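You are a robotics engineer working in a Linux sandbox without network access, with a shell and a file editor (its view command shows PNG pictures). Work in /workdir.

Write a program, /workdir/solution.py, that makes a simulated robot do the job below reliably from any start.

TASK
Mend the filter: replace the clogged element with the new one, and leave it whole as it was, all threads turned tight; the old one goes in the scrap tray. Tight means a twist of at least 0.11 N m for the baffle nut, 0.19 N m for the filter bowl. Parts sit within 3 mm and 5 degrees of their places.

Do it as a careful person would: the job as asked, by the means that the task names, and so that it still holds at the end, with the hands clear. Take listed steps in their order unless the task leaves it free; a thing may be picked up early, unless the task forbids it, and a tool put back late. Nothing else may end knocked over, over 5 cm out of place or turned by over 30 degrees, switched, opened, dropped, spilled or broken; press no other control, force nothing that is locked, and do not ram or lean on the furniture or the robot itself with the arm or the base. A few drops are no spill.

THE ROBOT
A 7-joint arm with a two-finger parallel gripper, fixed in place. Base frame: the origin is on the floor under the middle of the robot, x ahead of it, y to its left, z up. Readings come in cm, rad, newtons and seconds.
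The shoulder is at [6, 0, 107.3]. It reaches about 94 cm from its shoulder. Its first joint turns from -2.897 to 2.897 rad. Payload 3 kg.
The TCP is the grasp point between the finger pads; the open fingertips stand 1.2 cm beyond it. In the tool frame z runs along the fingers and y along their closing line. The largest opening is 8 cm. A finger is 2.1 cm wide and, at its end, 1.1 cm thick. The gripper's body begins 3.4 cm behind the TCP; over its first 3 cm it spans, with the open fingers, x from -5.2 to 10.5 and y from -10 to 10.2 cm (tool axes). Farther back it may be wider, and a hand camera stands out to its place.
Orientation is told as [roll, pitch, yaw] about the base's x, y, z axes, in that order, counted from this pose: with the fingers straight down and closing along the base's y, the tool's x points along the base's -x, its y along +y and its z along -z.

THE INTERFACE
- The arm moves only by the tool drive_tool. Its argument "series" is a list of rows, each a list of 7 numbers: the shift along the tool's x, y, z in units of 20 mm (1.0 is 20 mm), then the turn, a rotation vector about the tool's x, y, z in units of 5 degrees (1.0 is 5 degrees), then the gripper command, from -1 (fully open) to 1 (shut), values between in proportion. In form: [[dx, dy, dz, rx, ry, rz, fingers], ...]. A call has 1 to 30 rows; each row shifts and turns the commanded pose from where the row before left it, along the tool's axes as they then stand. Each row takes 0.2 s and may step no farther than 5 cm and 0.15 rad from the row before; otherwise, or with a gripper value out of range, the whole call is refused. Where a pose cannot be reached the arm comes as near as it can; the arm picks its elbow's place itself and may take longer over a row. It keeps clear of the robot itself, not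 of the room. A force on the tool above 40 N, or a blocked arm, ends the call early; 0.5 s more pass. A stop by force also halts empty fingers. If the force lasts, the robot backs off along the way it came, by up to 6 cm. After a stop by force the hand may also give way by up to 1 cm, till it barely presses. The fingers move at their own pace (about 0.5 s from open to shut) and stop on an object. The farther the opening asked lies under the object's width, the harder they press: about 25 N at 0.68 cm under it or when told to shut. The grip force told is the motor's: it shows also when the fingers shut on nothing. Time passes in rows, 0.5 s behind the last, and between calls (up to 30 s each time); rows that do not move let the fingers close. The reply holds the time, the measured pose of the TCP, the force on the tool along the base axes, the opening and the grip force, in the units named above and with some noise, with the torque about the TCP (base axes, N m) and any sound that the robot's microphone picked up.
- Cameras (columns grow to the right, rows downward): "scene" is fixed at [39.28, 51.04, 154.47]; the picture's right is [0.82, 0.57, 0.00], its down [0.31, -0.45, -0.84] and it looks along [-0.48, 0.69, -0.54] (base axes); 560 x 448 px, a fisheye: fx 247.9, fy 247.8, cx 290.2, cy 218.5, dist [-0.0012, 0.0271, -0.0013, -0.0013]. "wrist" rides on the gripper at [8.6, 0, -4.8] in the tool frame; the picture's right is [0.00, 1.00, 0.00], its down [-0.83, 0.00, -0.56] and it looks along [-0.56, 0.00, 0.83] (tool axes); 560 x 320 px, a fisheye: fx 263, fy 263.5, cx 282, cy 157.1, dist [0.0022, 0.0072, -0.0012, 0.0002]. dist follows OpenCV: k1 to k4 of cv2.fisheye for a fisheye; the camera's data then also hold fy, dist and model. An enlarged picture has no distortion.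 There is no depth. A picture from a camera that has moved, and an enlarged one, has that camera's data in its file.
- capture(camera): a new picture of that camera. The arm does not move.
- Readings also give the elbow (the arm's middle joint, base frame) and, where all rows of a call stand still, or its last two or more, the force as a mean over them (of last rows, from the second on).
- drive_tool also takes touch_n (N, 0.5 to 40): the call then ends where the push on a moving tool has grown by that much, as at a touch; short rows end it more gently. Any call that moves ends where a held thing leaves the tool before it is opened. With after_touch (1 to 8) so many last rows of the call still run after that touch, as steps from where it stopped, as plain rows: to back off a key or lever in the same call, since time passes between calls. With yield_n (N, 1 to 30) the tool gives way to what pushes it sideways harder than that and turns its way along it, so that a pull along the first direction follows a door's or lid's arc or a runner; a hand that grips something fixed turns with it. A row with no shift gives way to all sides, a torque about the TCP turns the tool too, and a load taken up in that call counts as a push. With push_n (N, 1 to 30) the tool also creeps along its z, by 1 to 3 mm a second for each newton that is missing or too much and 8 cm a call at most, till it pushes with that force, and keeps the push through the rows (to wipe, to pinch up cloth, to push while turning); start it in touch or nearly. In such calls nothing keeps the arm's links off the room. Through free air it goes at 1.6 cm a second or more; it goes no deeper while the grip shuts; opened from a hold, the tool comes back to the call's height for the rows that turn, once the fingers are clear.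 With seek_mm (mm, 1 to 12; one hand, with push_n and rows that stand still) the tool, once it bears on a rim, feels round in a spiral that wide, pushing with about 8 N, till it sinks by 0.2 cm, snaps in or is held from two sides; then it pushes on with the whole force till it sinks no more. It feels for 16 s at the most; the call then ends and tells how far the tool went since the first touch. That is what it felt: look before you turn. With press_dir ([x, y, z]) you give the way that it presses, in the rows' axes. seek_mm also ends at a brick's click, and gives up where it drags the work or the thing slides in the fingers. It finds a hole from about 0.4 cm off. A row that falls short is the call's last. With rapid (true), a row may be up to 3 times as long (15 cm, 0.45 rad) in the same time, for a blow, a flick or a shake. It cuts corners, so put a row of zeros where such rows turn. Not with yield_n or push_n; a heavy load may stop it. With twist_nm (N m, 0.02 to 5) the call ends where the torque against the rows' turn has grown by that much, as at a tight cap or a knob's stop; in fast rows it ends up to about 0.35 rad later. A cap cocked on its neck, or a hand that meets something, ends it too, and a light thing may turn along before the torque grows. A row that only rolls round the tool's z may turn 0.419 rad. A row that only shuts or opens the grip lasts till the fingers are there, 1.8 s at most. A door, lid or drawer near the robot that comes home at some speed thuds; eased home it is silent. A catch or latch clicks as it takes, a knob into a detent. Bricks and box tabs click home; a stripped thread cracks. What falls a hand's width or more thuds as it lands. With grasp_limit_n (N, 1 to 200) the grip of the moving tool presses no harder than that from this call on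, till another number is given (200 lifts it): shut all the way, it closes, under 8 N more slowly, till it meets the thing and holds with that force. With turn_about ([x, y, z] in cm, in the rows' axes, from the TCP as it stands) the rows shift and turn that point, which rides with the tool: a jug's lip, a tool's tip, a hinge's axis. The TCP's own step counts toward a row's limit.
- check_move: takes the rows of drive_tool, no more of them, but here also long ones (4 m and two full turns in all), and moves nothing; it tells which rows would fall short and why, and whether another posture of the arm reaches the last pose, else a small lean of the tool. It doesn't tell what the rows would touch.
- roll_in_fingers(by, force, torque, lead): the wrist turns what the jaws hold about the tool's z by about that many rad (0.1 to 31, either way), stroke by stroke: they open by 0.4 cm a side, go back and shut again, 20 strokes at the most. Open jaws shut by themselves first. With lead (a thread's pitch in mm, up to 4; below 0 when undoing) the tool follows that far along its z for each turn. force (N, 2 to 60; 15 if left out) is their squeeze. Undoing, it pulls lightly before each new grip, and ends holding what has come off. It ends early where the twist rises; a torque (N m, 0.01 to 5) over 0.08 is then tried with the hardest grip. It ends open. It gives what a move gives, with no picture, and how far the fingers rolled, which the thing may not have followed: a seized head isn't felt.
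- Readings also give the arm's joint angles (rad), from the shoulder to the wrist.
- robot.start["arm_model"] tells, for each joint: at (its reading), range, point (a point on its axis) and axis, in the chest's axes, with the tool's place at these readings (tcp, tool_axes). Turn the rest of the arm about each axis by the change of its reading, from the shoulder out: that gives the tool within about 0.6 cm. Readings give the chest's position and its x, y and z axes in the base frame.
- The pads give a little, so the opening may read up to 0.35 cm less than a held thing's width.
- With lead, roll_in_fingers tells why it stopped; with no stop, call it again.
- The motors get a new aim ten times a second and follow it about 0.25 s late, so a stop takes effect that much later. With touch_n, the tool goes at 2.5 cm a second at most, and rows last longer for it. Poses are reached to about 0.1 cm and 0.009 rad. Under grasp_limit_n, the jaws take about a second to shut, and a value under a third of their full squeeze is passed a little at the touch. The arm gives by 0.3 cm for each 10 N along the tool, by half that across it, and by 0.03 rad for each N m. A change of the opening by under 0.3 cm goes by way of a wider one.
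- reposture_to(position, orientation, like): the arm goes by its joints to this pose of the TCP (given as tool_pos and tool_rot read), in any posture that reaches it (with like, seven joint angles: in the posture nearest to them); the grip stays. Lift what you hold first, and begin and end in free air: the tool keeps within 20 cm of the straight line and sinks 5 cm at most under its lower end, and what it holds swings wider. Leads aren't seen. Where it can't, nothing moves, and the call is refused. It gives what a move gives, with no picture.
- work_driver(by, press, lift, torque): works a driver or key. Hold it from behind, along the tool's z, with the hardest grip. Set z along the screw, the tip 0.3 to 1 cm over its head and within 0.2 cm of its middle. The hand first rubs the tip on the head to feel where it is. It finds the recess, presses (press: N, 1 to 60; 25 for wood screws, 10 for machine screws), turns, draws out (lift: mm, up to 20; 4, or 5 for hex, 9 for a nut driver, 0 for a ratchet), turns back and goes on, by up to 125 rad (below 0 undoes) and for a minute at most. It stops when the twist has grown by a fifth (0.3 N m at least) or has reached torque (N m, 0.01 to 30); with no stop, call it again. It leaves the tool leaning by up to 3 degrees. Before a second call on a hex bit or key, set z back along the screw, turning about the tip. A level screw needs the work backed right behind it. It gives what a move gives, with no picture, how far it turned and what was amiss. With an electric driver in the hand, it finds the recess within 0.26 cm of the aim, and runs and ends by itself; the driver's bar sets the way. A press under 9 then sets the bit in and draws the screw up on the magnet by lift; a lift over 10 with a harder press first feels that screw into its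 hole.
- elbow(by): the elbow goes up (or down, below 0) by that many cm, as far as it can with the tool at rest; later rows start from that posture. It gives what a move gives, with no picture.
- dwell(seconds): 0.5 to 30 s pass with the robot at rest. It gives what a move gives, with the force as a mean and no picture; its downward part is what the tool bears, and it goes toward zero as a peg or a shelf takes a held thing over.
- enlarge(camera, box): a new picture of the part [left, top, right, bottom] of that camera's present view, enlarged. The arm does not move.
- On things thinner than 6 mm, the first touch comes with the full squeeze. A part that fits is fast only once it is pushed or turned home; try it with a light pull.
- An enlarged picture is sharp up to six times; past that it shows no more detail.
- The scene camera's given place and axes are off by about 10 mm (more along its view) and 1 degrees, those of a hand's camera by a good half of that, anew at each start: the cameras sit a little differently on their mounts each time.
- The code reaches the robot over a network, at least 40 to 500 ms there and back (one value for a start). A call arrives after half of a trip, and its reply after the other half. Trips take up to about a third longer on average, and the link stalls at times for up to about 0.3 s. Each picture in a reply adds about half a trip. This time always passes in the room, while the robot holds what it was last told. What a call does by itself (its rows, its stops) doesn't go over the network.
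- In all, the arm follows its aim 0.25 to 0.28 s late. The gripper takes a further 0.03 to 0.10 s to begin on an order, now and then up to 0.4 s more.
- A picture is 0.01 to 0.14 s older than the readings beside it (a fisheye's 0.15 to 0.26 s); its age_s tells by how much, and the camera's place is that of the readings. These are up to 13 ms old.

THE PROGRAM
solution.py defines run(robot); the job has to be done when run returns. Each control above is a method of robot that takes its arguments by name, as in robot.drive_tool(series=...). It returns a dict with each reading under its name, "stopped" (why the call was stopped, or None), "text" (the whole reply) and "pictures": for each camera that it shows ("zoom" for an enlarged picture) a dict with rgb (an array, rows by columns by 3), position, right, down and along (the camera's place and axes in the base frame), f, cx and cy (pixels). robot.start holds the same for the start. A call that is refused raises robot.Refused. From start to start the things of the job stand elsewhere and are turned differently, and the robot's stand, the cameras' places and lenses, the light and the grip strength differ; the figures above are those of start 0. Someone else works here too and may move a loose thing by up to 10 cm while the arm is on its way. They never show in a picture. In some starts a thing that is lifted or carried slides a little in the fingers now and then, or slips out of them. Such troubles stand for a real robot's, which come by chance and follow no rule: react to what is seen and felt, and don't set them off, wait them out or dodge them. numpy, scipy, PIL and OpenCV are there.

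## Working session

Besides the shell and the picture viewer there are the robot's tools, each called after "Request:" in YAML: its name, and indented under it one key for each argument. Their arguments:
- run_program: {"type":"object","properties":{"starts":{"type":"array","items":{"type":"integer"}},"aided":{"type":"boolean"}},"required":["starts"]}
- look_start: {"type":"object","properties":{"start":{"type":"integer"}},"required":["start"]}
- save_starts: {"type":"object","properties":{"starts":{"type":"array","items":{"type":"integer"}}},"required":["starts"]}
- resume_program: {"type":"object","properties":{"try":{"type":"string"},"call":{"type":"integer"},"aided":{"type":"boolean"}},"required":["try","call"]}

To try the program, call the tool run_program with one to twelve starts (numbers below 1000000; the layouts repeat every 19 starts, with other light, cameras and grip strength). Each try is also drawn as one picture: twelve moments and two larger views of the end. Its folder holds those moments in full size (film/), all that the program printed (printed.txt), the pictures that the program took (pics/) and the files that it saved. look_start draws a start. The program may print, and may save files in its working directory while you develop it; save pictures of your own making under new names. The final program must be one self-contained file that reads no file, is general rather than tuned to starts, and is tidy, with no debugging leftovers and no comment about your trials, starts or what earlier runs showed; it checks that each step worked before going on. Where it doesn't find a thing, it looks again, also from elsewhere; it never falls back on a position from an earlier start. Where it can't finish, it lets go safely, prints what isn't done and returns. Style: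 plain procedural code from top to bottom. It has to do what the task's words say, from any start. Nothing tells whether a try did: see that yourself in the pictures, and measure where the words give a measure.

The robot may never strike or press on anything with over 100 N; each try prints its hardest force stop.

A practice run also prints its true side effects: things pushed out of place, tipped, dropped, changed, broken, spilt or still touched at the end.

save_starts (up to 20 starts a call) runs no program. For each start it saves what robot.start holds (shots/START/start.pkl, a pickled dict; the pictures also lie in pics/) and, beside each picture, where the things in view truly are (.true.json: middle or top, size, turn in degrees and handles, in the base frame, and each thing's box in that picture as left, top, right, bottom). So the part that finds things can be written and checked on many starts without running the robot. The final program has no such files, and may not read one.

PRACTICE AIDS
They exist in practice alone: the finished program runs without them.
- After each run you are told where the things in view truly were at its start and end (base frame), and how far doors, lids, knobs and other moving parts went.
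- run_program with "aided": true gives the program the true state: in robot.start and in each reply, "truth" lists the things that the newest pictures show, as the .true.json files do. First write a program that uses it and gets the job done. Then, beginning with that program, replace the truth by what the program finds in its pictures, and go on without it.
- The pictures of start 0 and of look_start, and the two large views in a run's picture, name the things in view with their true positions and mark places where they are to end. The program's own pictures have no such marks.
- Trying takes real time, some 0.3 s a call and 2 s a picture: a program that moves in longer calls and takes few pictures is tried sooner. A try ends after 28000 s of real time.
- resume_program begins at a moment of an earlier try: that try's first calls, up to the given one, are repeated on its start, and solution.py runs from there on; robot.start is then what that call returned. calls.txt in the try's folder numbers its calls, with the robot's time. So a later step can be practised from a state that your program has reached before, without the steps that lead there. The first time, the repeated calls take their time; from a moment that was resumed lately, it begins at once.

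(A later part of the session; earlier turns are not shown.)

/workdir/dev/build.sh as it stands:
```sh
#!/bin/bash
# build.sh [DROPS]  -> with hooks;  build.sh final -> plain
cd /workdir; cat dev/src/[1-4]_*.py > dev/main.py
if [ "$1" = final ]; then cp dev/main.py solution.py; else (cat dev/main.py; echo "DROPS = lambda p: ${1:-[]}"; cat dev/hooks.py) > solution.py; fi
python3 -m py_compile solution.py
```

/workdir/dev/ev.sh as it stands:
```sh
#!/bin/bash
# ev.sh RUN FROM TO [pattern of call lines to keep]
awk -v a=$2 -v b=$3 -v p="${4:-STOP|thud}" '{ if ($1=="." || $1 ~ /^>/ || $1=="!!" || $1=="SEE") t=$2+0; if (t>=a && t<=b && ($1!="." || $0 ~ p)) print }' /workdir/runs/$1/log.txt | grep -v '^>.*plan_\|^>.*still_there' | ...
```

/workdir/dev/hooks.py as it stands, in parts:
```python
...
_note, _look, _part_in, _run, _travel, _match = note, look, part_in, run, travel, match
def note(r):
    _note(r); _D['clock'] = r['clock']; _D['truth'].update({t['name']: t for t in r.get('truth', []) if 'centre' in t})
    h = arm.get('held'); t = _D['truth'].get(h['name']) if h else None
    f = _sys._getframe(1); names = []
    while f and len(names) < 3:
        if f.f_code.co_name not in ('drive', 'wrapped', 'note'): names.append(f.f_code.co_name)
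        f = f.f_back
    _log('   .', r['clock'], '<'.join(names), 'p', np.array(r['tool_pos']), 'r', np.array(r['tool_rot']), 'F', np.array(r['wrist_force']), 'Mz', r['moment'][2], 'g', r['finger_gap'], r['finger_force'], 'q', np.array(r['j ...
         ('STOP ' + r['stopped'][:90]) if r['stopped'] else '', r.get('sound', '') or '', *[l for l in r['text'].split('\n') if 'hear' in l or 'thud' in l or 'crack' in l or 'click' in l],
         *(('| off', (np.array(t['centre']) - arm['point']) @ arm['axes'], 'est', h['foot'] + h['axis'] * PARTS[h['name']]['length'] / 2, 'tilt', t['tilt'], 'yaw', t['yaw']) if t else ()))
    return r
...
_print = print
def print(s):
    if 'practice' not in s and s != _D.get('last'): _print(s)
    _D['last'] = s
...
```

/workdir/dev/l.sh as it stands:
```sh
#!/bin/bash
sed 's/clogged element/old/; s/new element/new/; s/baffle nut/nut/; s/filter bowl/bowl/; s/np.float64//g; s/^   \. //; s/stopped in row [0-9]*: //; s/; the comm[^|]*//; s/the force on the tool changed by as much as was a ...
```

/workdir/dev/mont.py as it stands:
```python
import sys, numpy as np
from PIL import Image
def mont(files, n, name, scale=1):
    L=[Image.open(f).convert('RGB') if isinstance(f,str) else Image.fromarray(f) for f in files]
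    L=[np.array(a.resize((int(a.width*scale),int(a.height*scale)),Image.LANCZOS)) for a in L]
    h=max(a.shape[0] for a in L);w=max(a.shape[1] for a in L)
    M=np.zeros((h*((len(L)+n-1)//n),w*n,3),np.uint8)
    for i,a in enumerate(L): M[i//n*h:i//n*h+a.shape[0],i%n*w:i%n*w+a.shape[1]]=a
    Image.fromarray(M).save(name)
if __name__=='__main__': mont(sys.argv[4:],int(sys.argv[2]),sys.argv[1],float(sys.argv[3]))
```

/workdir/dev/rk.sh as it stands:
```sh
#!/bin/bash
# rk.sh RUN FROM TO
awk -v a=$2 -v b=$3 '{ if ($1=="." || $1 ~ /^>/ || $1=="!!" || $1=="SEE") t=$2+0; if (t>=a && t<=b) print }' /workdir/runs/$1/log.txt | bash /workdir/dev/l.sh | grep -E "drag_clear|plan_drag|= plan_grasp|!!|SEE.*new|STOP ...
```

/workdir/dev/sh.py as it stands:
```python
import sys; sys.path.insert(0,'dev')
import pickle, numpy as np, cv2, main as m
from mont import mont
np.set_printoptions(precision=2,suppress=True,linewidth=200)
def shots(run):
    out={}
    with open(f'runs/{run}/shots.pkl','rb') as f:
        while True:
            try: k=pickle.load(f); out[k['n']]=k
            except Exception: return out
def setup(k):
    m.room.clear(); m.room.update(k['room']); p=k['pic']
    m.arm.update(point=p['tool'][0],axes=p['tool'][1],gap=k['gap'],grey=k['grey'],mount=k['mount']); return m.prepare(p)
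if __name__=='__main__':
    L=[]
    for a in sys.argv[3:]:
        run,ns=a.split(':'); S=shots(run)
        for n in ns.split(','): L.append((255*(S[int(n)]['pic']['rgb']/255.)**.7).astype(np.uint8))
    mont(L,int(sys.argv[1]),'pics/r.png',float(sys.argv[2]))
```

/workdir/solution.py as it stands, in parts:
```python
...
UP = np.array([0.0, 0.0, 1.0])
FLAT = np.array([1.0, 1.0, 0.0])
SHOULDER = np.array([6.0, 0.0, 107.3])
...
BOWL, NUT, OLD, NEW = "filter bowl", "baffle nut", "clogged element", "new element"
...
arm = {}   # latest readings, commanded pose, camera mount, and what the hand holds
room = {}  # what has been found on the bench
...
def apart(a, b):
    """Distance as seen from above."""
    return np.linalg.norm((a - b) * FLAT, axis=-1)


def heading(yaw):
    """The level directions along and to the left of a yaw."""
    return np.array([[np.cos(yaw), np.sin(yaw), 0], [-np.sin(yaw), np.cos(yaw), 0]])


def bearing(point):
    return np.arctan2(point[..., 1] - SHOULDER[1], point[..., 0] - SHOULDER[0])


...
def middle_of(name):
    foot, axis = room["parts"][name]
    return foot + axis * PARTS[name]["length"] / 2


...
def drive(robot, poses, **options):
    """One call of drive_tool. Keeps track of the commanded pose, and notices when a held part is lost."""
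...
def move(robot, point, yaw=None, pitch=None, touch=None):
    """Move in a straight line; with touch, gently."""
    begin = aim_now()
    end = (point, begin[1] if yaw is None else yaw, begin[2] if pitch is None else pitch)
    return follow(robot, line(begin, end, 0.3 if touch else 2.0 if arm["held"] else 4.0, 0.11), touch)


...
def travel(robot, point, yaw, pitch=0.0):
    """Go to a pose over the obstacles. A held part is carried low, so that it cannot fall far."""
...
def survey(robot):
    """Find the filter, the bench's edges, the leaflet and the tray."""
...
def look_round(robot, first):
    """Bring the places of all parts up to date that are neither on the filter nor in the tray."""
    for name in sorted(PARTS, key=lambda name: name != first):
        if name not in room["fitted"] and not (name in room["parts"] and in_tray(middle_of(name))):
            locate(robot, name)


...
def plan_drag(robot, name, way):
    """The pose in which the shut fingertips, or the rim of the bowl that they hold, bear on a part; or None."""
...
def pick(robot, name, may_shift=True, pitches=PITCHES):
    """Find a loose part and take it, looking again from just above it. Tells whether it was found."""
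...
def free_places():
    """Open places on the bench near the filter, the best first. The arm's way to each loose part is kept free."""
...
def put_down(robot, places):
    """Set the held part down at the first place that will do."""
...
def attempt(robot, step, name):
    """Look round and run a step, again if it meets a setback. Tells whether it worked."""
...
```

```bash
cd /workdir; bash dev/ev.sh 028_start7 497 516 "." | cut -c1-200; echo; bash dev/rk.sh 028_start1 356 1100 | grep -v "put_down<drag\|set_fingers<pick\|set_fingers<drag" | head -70; tail -12 runs/028_start7/log.txt | bash dev/l.sh | cut -c1-200
```

```text
497.70 set_fingers<pick<drag_clear p [33.7 37.46 94.67] r [0. 0. 0.94] F [-0.3 0.1 -1. ] g 7.29 0.10 q [-0.02 0.71 0.01] 
500.70 follow<follow<travel p [34.36 38.71 94.41] r [-0.01 -0.64 1.99] F [ 0.4 0.8 -1. ] g 7.29 0.00 q [ 1.05 0.64 -2.03] 
501.50 follow< p [34.49 38.71 91.55] r [ 0. -0.63 1.99] F [ 0.2 1.2 -0.3] g 7.29 0.10 q [ 1.18 0.66 -2.14] 
502.30 look<look<still_there p [34.41 38.7 91.56] r [ 0. -0.63 1.99] F [ 0.1 0.1 -0.5] g 7.29 0.00 q [ 1.18 0.66 -2.14] 
 NEAR pic 34 bowl 0.53 err [ 0. -0.02 0.03]
 = still_there True
503.40 follow< p [34.32 38.83 91.4 ] r [ 0. -0.63 1.99] F [-0.4 0. 0.1] g 7.29 0.10 q [ 1.19 0.66 -2.14] 
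504.20 follow< p [34.33 38.83 91.42] r [ 0. -0.63 1.99] F [-0.8 0.4 -0.8] g 7.29 0.10 q [ 1.19 0.66 -2.14] 
505.00 follow< p [34.42 38.72 91.31] r [ 0. -0.63 1.99] F [ 0.2 0.2 -0.1] g 7.29 0.10 q [ 1.19 0.66 -2.15] 
511.60 follow< p [34.31 38.94 82.42] r [-0. -0.64 1.98] F [ 1.2 0.6 -0.3] g 7.29 0.10 q [ 1.56 0.77 -2.45] 
513.40 follow< p [34.36 38.83 81.14] r [ 0. -0.63 1.98] F [ 0.2 -0.8 -1. ] g 7.29 0.10 q [ 1.59 0.79 -2.47] STOP touch
514.60 follow< p [34.17 38.94 91.5 ] r [ 0. -0.63 1.98] F [-0.1 0. -0.4] g 7.29 0.10 q [ 1.19 0.65 -2.13] 
!! 514.60 pick Setback the bowl could not be grasped
!! 514.60 drag_clear Setback the bowl could not be grasped
!! 514.60 pick Setback the bowl could not be grasped
> 514.60 clear_hand
516.00 set_fingers<clear_hand p [34.18 38.84 91.49] r [-0. -0.63 1.99] F [0.5 0.3 0.2] g 7.99 0.00 q [ 1.19 0.65 -2.14] 

 SEE 356.20 pic 21 new rad 3.00 OK (0.82, 0) at [86.14 45.28 75.99] yaw 0.00 err [-0.06 -0.12 -0.01] true tilt 0 -3.00
 SEE 363.50 pic 22 new rad 3.00 OK (0.82, 0) at [86.16 45.24 75.99] yaw 0.00 err [-0.04 -0.16 -0.01] true tilt 0 -3.00
 SEE 383.80 pic 24 new rad 3.00 OK (0.83, 0) at [86.2 45.27 75.99] yaw 0.00 err [ 0. -0.13 -0.01] true tilt 0 -3.00
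 = plan_grasp None
>> 383.80 drag_clear new
 = plan_drag None
 = plan_grasp (([65.05, 25.81, 80.39]), 1.19, -0.63, 7.10, [])
 NEAR pic 26 bowl 0.54 err [-0.03 0.03 -0.01]
417.00  p [65.11 25.92 80.66] r [-0.01 -0.63 1.2 ] F [ 0.4 -0.7 -0.2] g 7.07 0.10 STOP touch
!! 418.60 pick Setback the bowl could not be grasped
!! 418.60 drag_clear Setback the bowl could not be grasped
!! 418.60 pick Setback the bowl could not be grasped
 SEE 430.70 pic 27 new rad 3.00 OK (0.82, 0) at [86.2 45.31 75.99] yaw 0.00 err [-0. -0.09 -0.01] true tilt 0 -3.00
 SEE 462.10 pic 30 new rad 3.00 OK (0.82, 0) at [86.15 45.3 75.99] yaw 0.00 err [-0.05 -0.1 -0.01] true tilt 0 -3.00
 = plan_grasp None
>> 462.10 drag_clear new
 = plan_drag None
 = plan_grasp (([58.53, 30.19, 80.39]), 1.30, -0.63, 7.22, [])
 NEAR pic 32 bowl 0.56 err [ 0.06 0.09 -0.01]
497.50 set_fingers<take_hold<pick p [58.51 30.26 80.21] r [ 0. -0.63 1.31] F [ 0.2 -0.3 -0.2] g 4.85 34.90 
 = plan_drag (([80.53, 43.85, 81.61]), 3.39, 0.80)
513.10  p [80.59 43.86 81.42] r [-0. 0.82 -2.89] F [0. 0.4 1.8] g 4.90 34.20 STOP touch| off [ 0.92 -0.05 1.3 ] tilt 83 yaw 152.00
519.40 drag_clear<pick<_bring p [73.05 40.72 79.94] r [ 0.01 0.81 -2.88] F [-0.7 0.4 -1.4] g 4.90 34.40 | off [0.93 0.02 1.32] tilt 83 yaw 155.00
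531.60  p [57.23 21.96 80.23] r [ 0. -0.63 3.13] F [-0.2 -0.9 1.3] g 4.90 34.40 STOP touch| off [ 0.93 -0.04 1.34] tilt 0 yaw 173.00
 SEE 546.90 pic 33 new rad 3.00 NONE scores []
 SEE 546.90 pic 33 new rad 35 OK (0.82, 0) at [86.83 45.19 75.99] yaw 0.00 err [-0.17 -0.21 -0.01] true tilt 0 -9.00
 SEE 558.10 pic 34 new rad 3.00 OK (0.81, 0) at [86.94 45.28 75.99] yaw 0.00 err [-0.06 -0.12 -0.01] true tilt 0 -9.00
 = plan_grasp None
>> 558.10 drag_clear new
 = plan_drag None
 = plan_grasp (([57.17, 21.87, 80.39]), 1.45, -0.63, 7.27, [])
 NEAR pic 36 bowl 0.56 err [ 0.05 0.17 -0.01]
590.90 set_fingers<take_hold<pick p [57.27 22. 80.36] r [ 0.01 -0.63 1.45] F [ 0.3 -0.8 1.2] g 4.88 34.30 
 = plan_drag (([81.17, 43.82, 81.66]), 3.38, 0.80)
606.30  p [81.09 43.91 81.62] r [ 0.01 0.81 -2.89] F [0.2 0.3 0.2] g 4.87 35.10 STOP touch| off [0.97 0.04 1.49] tilt 81 yaw -75.00
612.60 drag_clear<pick<_bring p [72.99 40.32 79.93] r [ 0.01 0.81 -2.89] F [-0.3 -0.2 -1.3] g 4.87 34.50 | off [ 0.98 -0.05 1.52] tilt 81 yaw -75.00
623.80  p [57.21 22.05 80.42] r [-0. -0.63 3.13] F [-0.4 1.3 1.2] g 4.86 34.30 STOP touch| off [0.98 0.05 1.54] tilt 1 yaw -85.00
 SEE 639.20 pic 37 new rad 3.00 NONE scores []
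 SEE 639.20 pic 37 new rad 35 OK (0.8, 0) at [87.36 45.38 75.99] yaw 0.00 err [-0.14 -0.12 -0.01] true tilt 0 3.00
 SEE 650.00 pic 38 new rad 3.00 OK (0.81, 0) at [87.47 45.43 75.99] yaw 0.00 err [-0.03 -0.07 -0.01] true tilt 0 3.00
 = plan_grasp None
>> 650.00 drag_clear new
 = plan_drag None
 = plan_grasp (([57.02, 21.98, 80.39]), 1.45, -0.63, 7.27, [])
 NEAR pic 40 bowl 0.57 err [ 0.08 0.01 -0.01]
684.30 set_fingers<take_hold<pick p [57.08 21.93 80.5 ] r [-0.01 -0.63 1.45] F [-0.2 0.8 -0.5] g 4.80 34.90 
 = plan_drag (([82.16, 42.47, 81.78]), 3.65, 0.80)
699.80  p [82.12 42.41 81.63] r [-0. 0.81 -2.63] F [ 0.3 -0.2 0.4] g 4.80 35.10 STOP touch| off [0.93 0.01 1.61] tilt 83 yaw 87.00
706.10 drag_clear<pick<_bring p [73.58 38.74 80.05] r [ 0. 0.81 -2.62] F [ 0.4 0.1 -0.5] g 4.80 35.10 | off [1.01 0.05 1.57] tilt 83 yaw 86.00
716.90  p [57.26 22.16 80.5 ] r [-0. -0.63 -2.62] F [-1.1 0.9 1.3] g 4.80 34.90 STOP touch| off [ 0.99 -0.02 1.63] tilt 0 yaw 41.00
 SEE 733.50 pic 41 new rad 3.00 NONE scores []
 SEE 733.50 pic 41 new rad 35 OK (0.78, 0) at [88.14 45.81 75.99] yaw 0.00 err [-0.06 -0.19 -0.01] true tilt 0 11.00
 SEE 744.20 pic 42 new rad 3.00 OK (0.81, 0) at [88.17 45.84 75.99] yaw 0.00 err [-0.03 -0.16 -0.01] true tilt 0 11.00
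 = plan_grasp None
>> 744.20 drag_clear new
 = plan_drag None
 = plan_grasp (([57.13, 21.97, 80.39]), 1.45, -0.63, 7.27, [])
 NEAR pic 44 bowl 0.58 err [ 0.03 0.01 -0.01]
781.10 set_fingers<take_hold<pick p [57.07 22.03 80.33] r [ 0. -0.63 1.45] F [ 0.3 0.8 -0.2] g 4.90 34.70 
 = plan_drag (([83.01, 42.96, 81.68]), 3.65, 0.80)
796.70  p [83.09 43.04 81.57] r [ 0. 0.81 -2.63] F [-0.4 0. 0.8] g 4.85 34.50 STOP touch| off [ 0.93 -0.02 1.52] tilt 83 yaw 128.00
803.00 drag_clear<pick<_bring p [73.91 38.94 79.86] r [ 0. 0.81 -2.63] F [ 0.1 0.5 -0.1] g 4.85 34.60 | off [ 0.93 -0.03 1.49] tilt 82 yaw 128.00
814.20  p [57.14 22. 80.33] r [ 0. -0.63 -2.63] F [0.1 0.1 1. ] g 4.85 34.40 STOP touch| off [0.95 0.07 1.45] tilt 0 yaw 170.00
 SEE 830.20 pic 45 new rad 3.00 NONE scores []
 SEE 830.20 pic 45 new rad 35 OK (0.81, 0) at [88.63 46.01 75.99] yaw 0.00 err [-0.07 -0.29 -0.01] true tilt 0 12.00
 SEE 840.60 pic 46 new rad 3.00 OK (0.79, 0) at [88.67 46.09 75.99] yaw 0.00 err [-0.03 -0.21 -0.01] true tilt 0 12.00
 = plan_grasp None
>> 840.60 drag_clear new
 = plan_drag None
 = plan_grasp (([57.08, 21.89, 80.39]), 1.45, -0.63, 7.27, [])
617.00 set_fingers<clear_hand p [34.68 38.91 94.02] r [ 0. -0.63 2.15] F [0.9 1.1 0.6] Mz 0.01 g 7.95 0.00 q [-0.76 0.65 -0.91] 
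617.80 follow<follow<move p [34.68 38.91 94.02] r [ 0. -0.63 2.15] F [ 0.6 -0.3 -0.1] Mz -0.03 g 7.95 0.10 q [-0.76 0.65 -0.91] 
> 617.80 locate new
619.00 set_fingers<locate<look_round p [34.68 38.91 94.02] r [ 0. -0.63 2.15] F [ 0. 0.2 -0.8] Mz -0.02 g 7.95 0.10 q [-0.76 0.65 -0.91] 
!! 619.00 locate Setback no place to look from is in reach
> 619.00 clear_hand
620.80 set_fingers<clear_hand p [34.68 38.92 94.02] r [ 0. -0.63 2.15] F [ 0.9 -0.3 0.8] Mz 0.03 g 7.95 0.20 q [-0.76 0.65 -0.91] 
621.60 follow<follow<move p [34.68 38.92 94.02] r [ 0. -0.63 2.15] F [-0.3 -0.3 0. ] Mz 0.01 g 7.95 0.10 q [-0.76 0.65 -0.91] 
> 621.60 locate new
622.80 set_fingers<locate<_state p [34.68 38.91 94.02] r [ 0. -0.63 2.15] F [ 0. -0.5 0. ] Mz -0.05 g 7.95 0.10 q [-0.76 0.65 -0.91] 
!! 622.80 locate Setback no place to look from is in reach
END 622.80 {'new': {'name': 'new element', 'centre': [24.7, 93.9, 76.0], 'size': [2.8, 2.8, 4.0], 'yaw': -24.0, 'tilt': 0, 'foot_top_z': [74.0, 78.0]}, 'nut': {'name': 'baffle nut', 'centre': [34.6, 5
```

```bash
cd /workdir; python3 - <<'E'
import sys; sys.path.insert(0,'dev')
from sh import *
S=shots('028_start7')
for n in range(29,max(S)+1):
    k=S[n]; t=k['truth']['filter bowl']; print(n,k['clock'],k['by'],t['centre'],t['tilt'],t['yaw'],'filter bowl' in (k['fresh'] or []), k['room']['parts'].get('filter bowl',[None])[0])
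E
bash dev/ev.sh 028_start7 551 616 "." | cut -c1-190 | tail -32; python3 dev/sh.py 2 1 028_start7:33,34,36,40; grep -h "move<pick\|follow<move" runs/02[0145]_start*/log.txt | grep -c STOP; grep -h "could not be grasped" runs/0{16,20,21,24,25}_start*/printed.txt | sort | uniq -c
```

```text
29 405.6 open_view [34.4, 38.6, 78.6] 0 -51.0 True [34.66 38.9  74.03]
30 417.2 still_there [34.4, 38.6, 78.6] 0 -51.0 True [34.4  38.58 74.03]
31 473.7 open_view [34.4, 38.8, 78.6] 0 61.0 True [34.66 38.9  74.03]
32 482.9 open_view [34.4, 38.8, 78.6] 0 61.0 True [34.66 38.9  74.03]
33 491.8 open_view [34.4, 38.8, 78.6] 0 61.0 True [34.66 38.9  74.03]
34 502.3 still_there [34.4, 38.8, 78.6] 0 61.0 True [34.45 38.85 74.03]
35 525.2 open_view [35.1, 32.8, 78.6] 0 61.0 True [34.4  38.78 74.03]
36 532.5 open_view [35.1, 32.8, 78.6] 0 61.0 True [34.4  38.78 74.03]
37 539.9 open_view [35.1, 32.8, 78.6] 0 61.0 True [34.4  38.78 74.03]
38 551.9 open_view [35.1, 32.8, 78.6] 0 61.0 True [35.17 32.72 74.03]
39 561.1 open_view [35.1, 32.8, 78.6] 0 61.0 True [35.17 32.72 74.03]
40 572.6 still_there [35.1, 32.8, 78.6] 0 61.0 True [35.14 32.72 74.03]
 = still_there True
573.80 follow< p [35.11 32.71 91.43] r [-0. -0.63 2.16] F [ 0.5 -0.2 -1.3] g 7.20 0.20 q [-0.8 0.66 -1.02] 
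580.40 follow< p [35.3 32.62 82.53] r [-0. -0.63 2.16] F [ 0.2 -0.8 0. ] g 7.20 0.10 q [-0.94 0.48 -1.04] 
582.40 follow< p [35.09 32.67 80.61] r [-0. -0.63 2.16] F [-0.2 -0.6 0. ] g 7.20 0.10 q [-0.98 0.44 -1.04] 
583.70 set_fingers<take_hold<pick p [35.07 32.68 80.61] r [ 0. -0.63 2.15] F [-0.8 -0.1 0.4] g 4.86 34.40 q [-0.97 0.45 -1.03] 
585.30 follow< p [35.2 32.67 82.01] r [ 0. -0.63 2.15] F [-0.5 -0.3 -0.4] g 4.86 34.30 q [-0.95 0.47 -1.03] | off [ 1.16 -0.02 1.64] tilt 0 yaw 61.00
 = plan_drag None
!! 585.30 drag_clear Impasse the new is out of the hand's reach
!! 585.30 pick Impasse the new is out of the hand's reach
> 585.30 clear_hand
>> 585.30 put_down
 = plan_release None
 = plan_release (([34.67, 38.9 , 80.61]), 2.15, -0.62, 0.0, 2.66)
593.50 follow< p [35.16 32.59 82.87] r [ 0. -0.63 2.15] F [ 0.7 -0.2 -0.4] g 4.86 33.70 q [-0.93 0.49 -1.03] | off [1.18 0.04 1.7 ] tilt 0 yaw 61.00
594.90 follow<follow<travel p [34.85 39.07 82.94] r [ 0. -0.63 2.15] F [ 0.3 -0.6 -0.9] g 4.86 34.40 q [-0.93 0.45 -0.93] | off [1.16 0.02 1.68] tilt 0 yaw 61.00
597.70 follow< p [34.71 39.06 80.61] r [ 0. -0.63 2.15] F [ 0.1 -0.3 -0.1] g 4.86 33.80 q [-0.97 0.41 -0.92] STOP touch| off [ 1.15 -0.02 1.65] tilt 0 yaw 61.00
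599.10 set_fingers<put_down<clear_hand p [34.7 39.06 80.62] r [ 0. -0.63 2.15] F [-0.1 1.1 0.4] g 5.46 0.00 q [-0.97 0.39 -0.91] 
600.50 set_fingers<put_down<clear_hand p [34.7 39.06 80.62] r [ 0. -0.63 2.15] F [-0.7 -0.2 0.1] g 7.06 0.10 q [-0.97 0.39 -0.91] 
601.20 follow< p [34.67 39.01 84.48] r [ 0. -0.63 2.15] F [ 0.4 0.2 -0.6] g 7.06 0.00 q [-0.92 0.46 -0.91] 
602.60 set_fingers<clear_hand p [34.66 39.02 84.47] r [ 0. -0.63 2.14] F [ 0.8 -0.3 -0.5] g 7.95 0.10 q [-0.92 0.46 -0.91] 
609.20 follow< p [34.68 38.8 93.47] r [ 0. -0.63 2.14] F [ 0.3 0.1 -0.8] g 7.95 0.10 q [-0.78 0.63 -0.9 ] 
610.20 follow< p [34.66 38.91 94.03] r [-0.01 -0.63 2.15] F [0.5 0.3 0.2] g 7.95 0.00 q [-0.78 0.62 -0.9 ] 
> 610.20 locate new
611.40 set_fingers<locate<look_round p [34.66 38.91 94.02] r [-0.01 -0.63 2.15] F [-0.1 -1. 0.5] g 7.95 0.10 q [-0.78 0.63 -0.9 ] 
!! 611.40 locate Setback no place to look from is in reach
> 611.40 clear_hand
613.20 set_fingers<clear_hand p [34.66 38.9 94.02] r [-0.01 -0.63 2.15] F [-0.6 -0.5 0. ] g 7.95 0.00 q [-0.78 0.63 -0.9 ] 
614.00 follow< p [34.69 38.92 94.02] r [ 0. -0.63 2.15] F [-0.4 -0.9 0.9] g 7.95 0.10 q [-0.76 0.65 -0.91] 
> 614.00 locate new
615.20 set_fingers<locate<look_round p [34.68 38.91 94.02] r [ 0. -0.63 2.15] F [-0.4 -0.4 0.1] g 7.95 0.20 q [-0.76 0.65 -0.91] 
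!! 615.20 locate Setback no place to look from is in reach
> 615.20 clear_hand
298
```

View /workdir/pics/r.png

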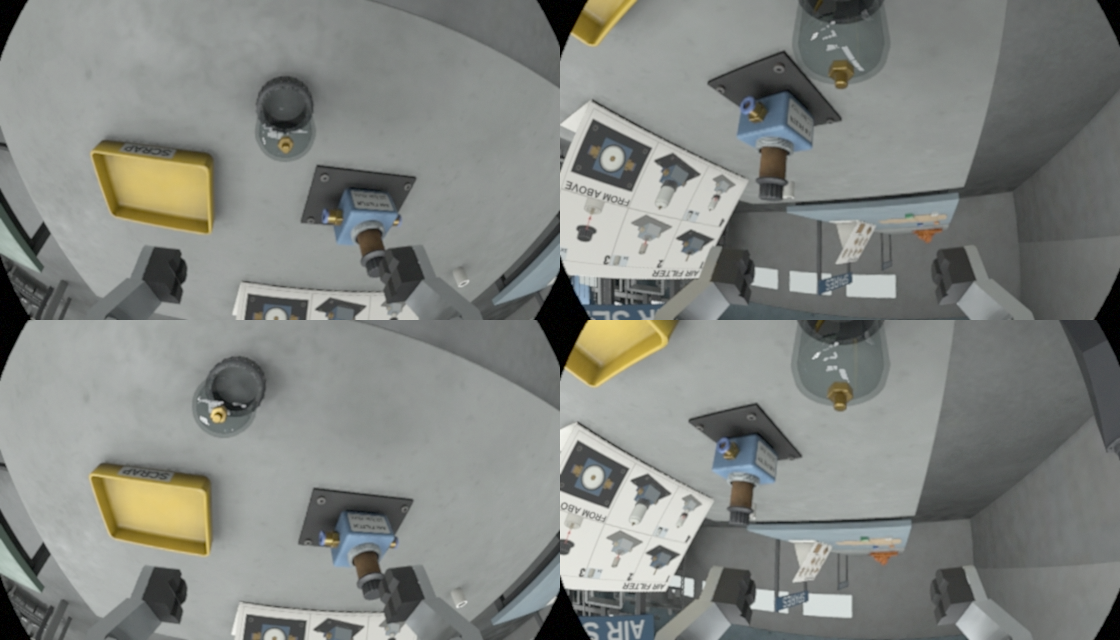

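```bash
cd /workdir; sed -i "s/np.array(r\['joint angles'\]\[4:\])/np.array(r['joint angles'])/" dev/hooks.py; cat > dev/hooks_exp.py <<'E'

# ---- practice: where must the rim bear?
def mend(robot):
    survey(robot); attempt(robot, take_off, BOWL); look_round(robot, NEW)
    pick(robot, BOWL, False, [-0.63])
    here = middle_of(NEW) * FLAT + room['base'] * UP; u = heading(bearing(here))[0]
    point, yaw, pitch = plan_drag(robot, NEW, -6 * u); rel = point - here
    def true():
        _look(robot); t = _D['truth'][NEW]; return np.array(t['centre']) * FLAT + room['base'] * UP, t['tilt']
    def stroke(beyond, d, push):
        a, _ = true(); p = a + rel + beyond * u
        travel(robot, p + 1.5 * UP, yaw, pitch)
        if move(robot, p - UP, touch=2):
            z = arm['point'][2] - p[2]
            poses = [(arm["aim"][0] + min(share, 1) * d * u, arm["aim"][1]) for share in np.arange(1, 28) / 24]
            drive(robot, poses, push_n=push, press_dir=(-UP @ arm["axes"]).tolist())
        else: z = -9
        move(robot, arm["aim"][0] + 5 * UP, touch=10); b, tilt = true()
        _print('%.1f push %.0f d %.0f: R %.1f -> %.1f side %.1f tilt %s z %.2f' % (beyond, push, d, apart(a, SHOULDER), apart(b, SHOULDER), (b - a) @ heading(bearing(here))[1], tilt, z))
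        return apart(b, SHOULDER), tilt
    R, tilt = apart(here, SHOULDER), 0
    for beyond, push in ((1.2, 2), (1.6, 2), (2.0, 2), (0.8, 2), (1.2, 4), (0.8, 4), (0.4, 2), (0.4, 4)):
        if R < 90: R, tilt = stroke(0, 92.5 - R, 2)
        if tilt > 10: break
        R, tilt = stroke(beyond, -7, push)
        if tilt > 10: break
    put_down(robot, free_places())
    return []
E
bash dev/build.sh; cat dev/hooks_exp.py >> solution.py; python3 -m py_compile solution.py
```

```text
(no output)
```

Request:
run_program:
  starts: [16,7,35]
  aided: true

```text
start 16: the program ran to its end; ended at 377 s after 941 calls; force stops 0; side effects: air bowl is still touched; picture: runs/029_start16/film.png
truly, at the start (base frame, cm): new element middle [35.8, 81.9, 76.0], turned -84.0 degrees; baffle nut middle [41.7, 62.9, 84.5], turned -45.0 degrees; filter bowl middle [41.7, 62.9, 84.2], turned -45.0 degrees; clogged element middle [41.7, 62.9, 81.6], turned -45.0 degrees; scrap tray top [61.5, 44.5, 74.5], turned -45.0 degrees
truly, at the end (base frame, cm): baffle nut middle [41.7, 62.9, 84.5], turned -45.0 degrees; filter bowl middle [34.0, 83.5, 82.4], turned 116.0 degrees; clogged element middle [41.7, 62.9, 81.6], turned -45.0 degrees; scrap tray top [61.5, 44.5, 74.5], turned -45.0 degrees; leaflet middle [74.9, 83.5, 87.3], turned -41.0 degrees
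0.0 push 2 d 5: R 87.2 -> 91.3 side 0.0 tilt 0 z -0.08
1.2 push 2 d -7: R 91.3 -> 91.3 side 0.0 tilt 0 z -9.00
1.6 push 2 d -7: R 91.3 -> 91.3 side 0.0 tilt 0 z -9.00
2.0 push 2 d -7: R 91.3 -> 91.3 side 0.0 tilt 0 z -9.00
0.8 push 2 d -7: R 91.3 -> 91.5 side -0.7 tilt 0 z 0.00
1.2 push 4 d -7: R 91.5 -> 91.5 side 0.0 tilt 0 z -9.00
0.8 push 4 d -7: R 91.5 -> 91.5 side 0.0 tilt 0 z -9.00
0.4 push 2 d -7: R 91.5 -> 91.8 side -0.0 tilt 0 z -0.10
0.4 push 4 d -7: R 91.8 -> 91.0 side -0.1 tilt 0 z -0.14
Not done: the rest of the job (there is no place to put the filter bowl down)

start 7: the program ran to its end; ended at 248 s after 162 calls; force stops 1, the hardest at 40 N; side effects: none; picture: runs/029_start7/film.png
truly, at the start (base frame, cm): new element middle [26.3, 81.5, 76.0], turned -25.0 degrees; baffle nut middle [34.6, 55.9, 84.5], turned -45.0 degrees; filter bowl middle [34.6, 55.9, 84.2], turned -45.0 degrees; clogged element middle [34.6, 55.9, 81.6], turned -45.0 degrees; scrap tray top [54.4, 37.5, 74.5], turned -45.0 degrees
truly, at the end (base frame, cm): new element middle [26.3, 81.5, 76.0], turned -25.0 degrees; baffle nut middle [34.6, 55.9, 84.5], turned -45.0 degrees; filter bowl middle [32.4, 43.5, 78.6], turned 20.0 degrees; clogged element middle [34.6, 55.9, 81.6], turned -45.0 degrees; scrap tray top [54.4, 37.5, 74.5], turned -45.0 degrees; scrap tray middle [54.4, 37.5, 75.5], turned -45.0 degrees
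Not done: the rest of the job (the filter bowl slipped out of the fingers)

start 35: the program ran to its end; ended at 336 s after 227 calls; force stops 0; side effects: none; picture: runs/029_start35/film.png
truly, at the start (base frame, cm): new element middle [35.8, 81.9, 76.0], turned -84.0 degrees; baffle nut middle [41.7, 62.9, 84.5], turned -45.0 degrees; filter bowl middle [41.7, 62.9, 84.2], turned -45.0 degrees; clogged element middle [41.7, 62.9, 81.6], turned -45.0 degrees; scrap tray top [61.5, 44.6, 74.5], turned -45.0 degrees
truly, at the end (base frame, cm): new element middle [37.5, 86.6, 76.0], turned -95.0 degrees; baffle nut middle [41.7, 62.9, 84.5], turned -45.0 degrees; filter bowl middle [41.1, 46.5, 78.6], turned 51.0 degrees; clogged element middle [41.7, 62.9, 81.6], turned -45.0 degrees; scrap tray middle [61.5, 44.6, 75.5], turned -45.0 degrees
0.0 push 2 d 5: R 87.2 -> 91.7 side 0.4 tilt 0 z 0.45
1.2 push 2 d -7: R 91.7 -> 91.7 side 0.0 tilt 0 z -9.00
1.6 push 2 d -7: R 91.7 -> 91.7 side 0.0 tilt 0 z -9.00
2.0 push 2 d -7: R 91.7 -> 91.7 side 0.0 tilt 0 z -9.00
0.8 push 2 d -7: R 91.7 -> 91.7 side 0.0 tilt 0 z -9.00
1.2 push 4 d -7: R 91.7 -> 91.7 side 0.0 tilt 0 z -9.00
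0.8 push 4 d -7: R 91.7 -> 91.7 side 0.0 tilt 0 z -9.00
0.4 push 2 d -7: R 91.7 -> 92.2 side -0.4 tilt 0 z 0.61
0.4 push 4 d -7: R 92.2 -> 92.2 side 0.0 tilt 0 z -9.00
The filter is mended.
```

```bash
cd /workdir; ls; ls dev dev/src dev/src_026; cp solution.py dev/solution_exp_029.py; cp dev/solution_026.py solution.py; wc -l solution.py; ls runs | tail -20; diff -r dev/src dev/src_026
```

```text
__pycache__
dev
pics
runs
shots
solution.py
start0
dev:
a1.py
a2.py
bowl.pkl
build.sh
c0.py
c1.py
data.py
drags.py
drops.py
e1.py
e2.py
e3.py
e4.py
e5.py
e6.py
e7.py
ed.py
ev.sh
hooks.py
hooks_exp.py
hooks_rake.py
l.sh
lg.sh
lib.py
lib2.py
main.py
mont.py
rk.sh
sh.py
solution_026.py
src
src_015
src_017
src_022
src_024
src_026
sum.py
t0.py
t1.py
t10.py
t11.py
t12.py
t2.py
t3.py
t4.py
t5.py
t6.py
t7.py
t8.py
t9.py
v0.py
v1.py

dev/src:
1_head.py
2_move.py
3_see.py
4_job.py

dev/src_026:
1_head.py
2_move.py
3_see.py
4_job.py
1307 solution.py
026_start101
026_start102
026_start103
026_start104
026_start105
026_start106
026_start107
026_start108
026_start109
026_start110
026_start111
027_start111
027_start54
028_start1
028_start16
028_start17
028_start7
029_start16
029_start35
029_start7
diff -r dev/src/4_job.py dev/src_026/4_job.py
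33c33
< def plan_grasp(robot, name, may_shift, pitches):
---
> def plan_grasp(robot, name, may_shift):
37c37
<     yaws, pitches, axes = fan(middle, np.arctan2(axis[1], axis[0]) if abs(axis[2]) < 0.7 else bearing(middle), pitches)
---
>     yaws, pitches, axes = fan(middle, np.arctan2(axis[1], axis[0]) if abs(axis[2]) < 0.7 else bearing(middle), PITCHES)
68,70c68,72
< def plan_drag(robot, name, way):
<     """The pose in which the shut fingertips, or the rim of the bowl that they hold, bear on a part; or None."""
<     below, held = middle_of(name) * FLAT + room["base"] * UP, arm["held"]
---
> def drag_clear(robot, name):
>     """Press the shut fingertips on a part that cannot be grasped where it lies, and draw it into the open."""
>     (foot, axis), below = room["parts"][name], middle_of(name) * FLAT + room["base"] * UP
>     way = max(6 * spokes(UP), key=lambda way: np.minimum(open_space(np.linspace(below, below + way, 5), name), 6).sum()
>               - 2 * max(apart(below + way, SHOULDER) - 70, 0))
72,78c74,76
<     tips, costs = 1.2 * axes[..., 2] - 1.05 * np.sign(pitches)[:, None] * axes[..., 0], pitches ** 2
<     if held:
<         lean = axes @ held["axis"]
<         tips = axes @ held["foot"] + PARTS[BOWL]["radius"] * unit(lean * lean[:, 2:] - 1.001 * UP)
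<         costs = np.where((lean[:, 2] > 0.05) & (lean[:, 2] < 0.9), lean[:, 2], np.inf)
<     points = below * FLAT + skin(name, *room["parts"][name])[:, 2].max() * UP - tips
<     hands = [hand_at(points + share * way, axes, arm["gap"] if held else 0.0) for share in (0, 0.5, 1)]
---
>     tips = 1.2 * axes[..., 2] - 1.05 * np.sign(pitches)[:, None] * axes[..., 0]
>     points = below * FLAT + skin(name, foot, axis)[:, 2].max() * UP - tips
>     hands = [hand_at(points + share * way, axes, 0.0) for share in (0, 0.5, 1)]
80c78
<     costs += np.where(spare > 0.3, 0.4 * np.maximum(1.5 - spare, 0) ** 2, np.inf)
---
>     costs = np.where(spare > 0.3, pitches ** 2 + 0.4 * np.maximum(1.5 - spare, 0) ** 2, np.inf)
82,97c80
<     return None if best is None else (points[best], yaws[best], pitches[best])
< 
< 
< def drag_clear(robot, name):
<     """Press on a part that cannot be grasped where it lies, and draw it into the open.
< 
<     The shut fingertips do that; where they don't reach, the bowl is held out aslant as a rake.
<     """
<     below = middle_of(name) * FLAT + room["base"] * UP
<     way = max(max(6, apart(below, SHOULDER) - 84) * spokes(UP),
<               key=lambda way: np.minimum(open_space(np.linspace(below, below + way, 5), name), 6).sum()
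<               - 2 * max(apart(below + way, SHOULDER) - 70, 0))
<     plan = plan_drag(robot, name, way)
<     if plan is None and name != BOWL and BOWL in room["parts"] and pick(robot, BOWL, False, [-0.63]):
<         plan = plan_drag(robot, name, way)
<     if plan is None:
---
>     if best is None:
99d81
<     point, yaw, pitch = plan
101,105c83,86
<     travel(robot, point + 1.5 * UP, yaw, pitch)
<     if move(robot, point - UP, touch=2):
<         poses = [(arm["aim"][0] + min(share, 1) * way, arm["aim"][1]) for share in np.arange(1, 28) / 24]
<         drive(robot, poses, push_n=2 if arm["held"] else 3, press_dir=(-UP @ arm["axes"]).tolist())
<         foot, axis = room["parts"][name]
---
>     travel(robot, points[best] + 1.5 * UP, yaws[best], pitches[best])
>     if move(robot, points[best] - UP, touch=2):
>         poses = [(arm["aim"][0] + min(share, 1) * way, arm["aim"][1]) for share in np.arange(1, 21) / 17]
>         drive(robot, poses, push_n=3, press_dir=(-UP @ arm["axes"]).tolist())
108,109d88
<     if arm["held"]:
<         put_down(robot, free_places())
135c114
< def pick(robot, name, may_shift=True, pitches=PITCHES):
---
> def pick(robot, name, may_shift=True):
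141c120
<         grasp = plan_grasp(robot, name, may_shift, pitches)
---
>         grasp = plan_grasp(robot, name, may_shift)
```

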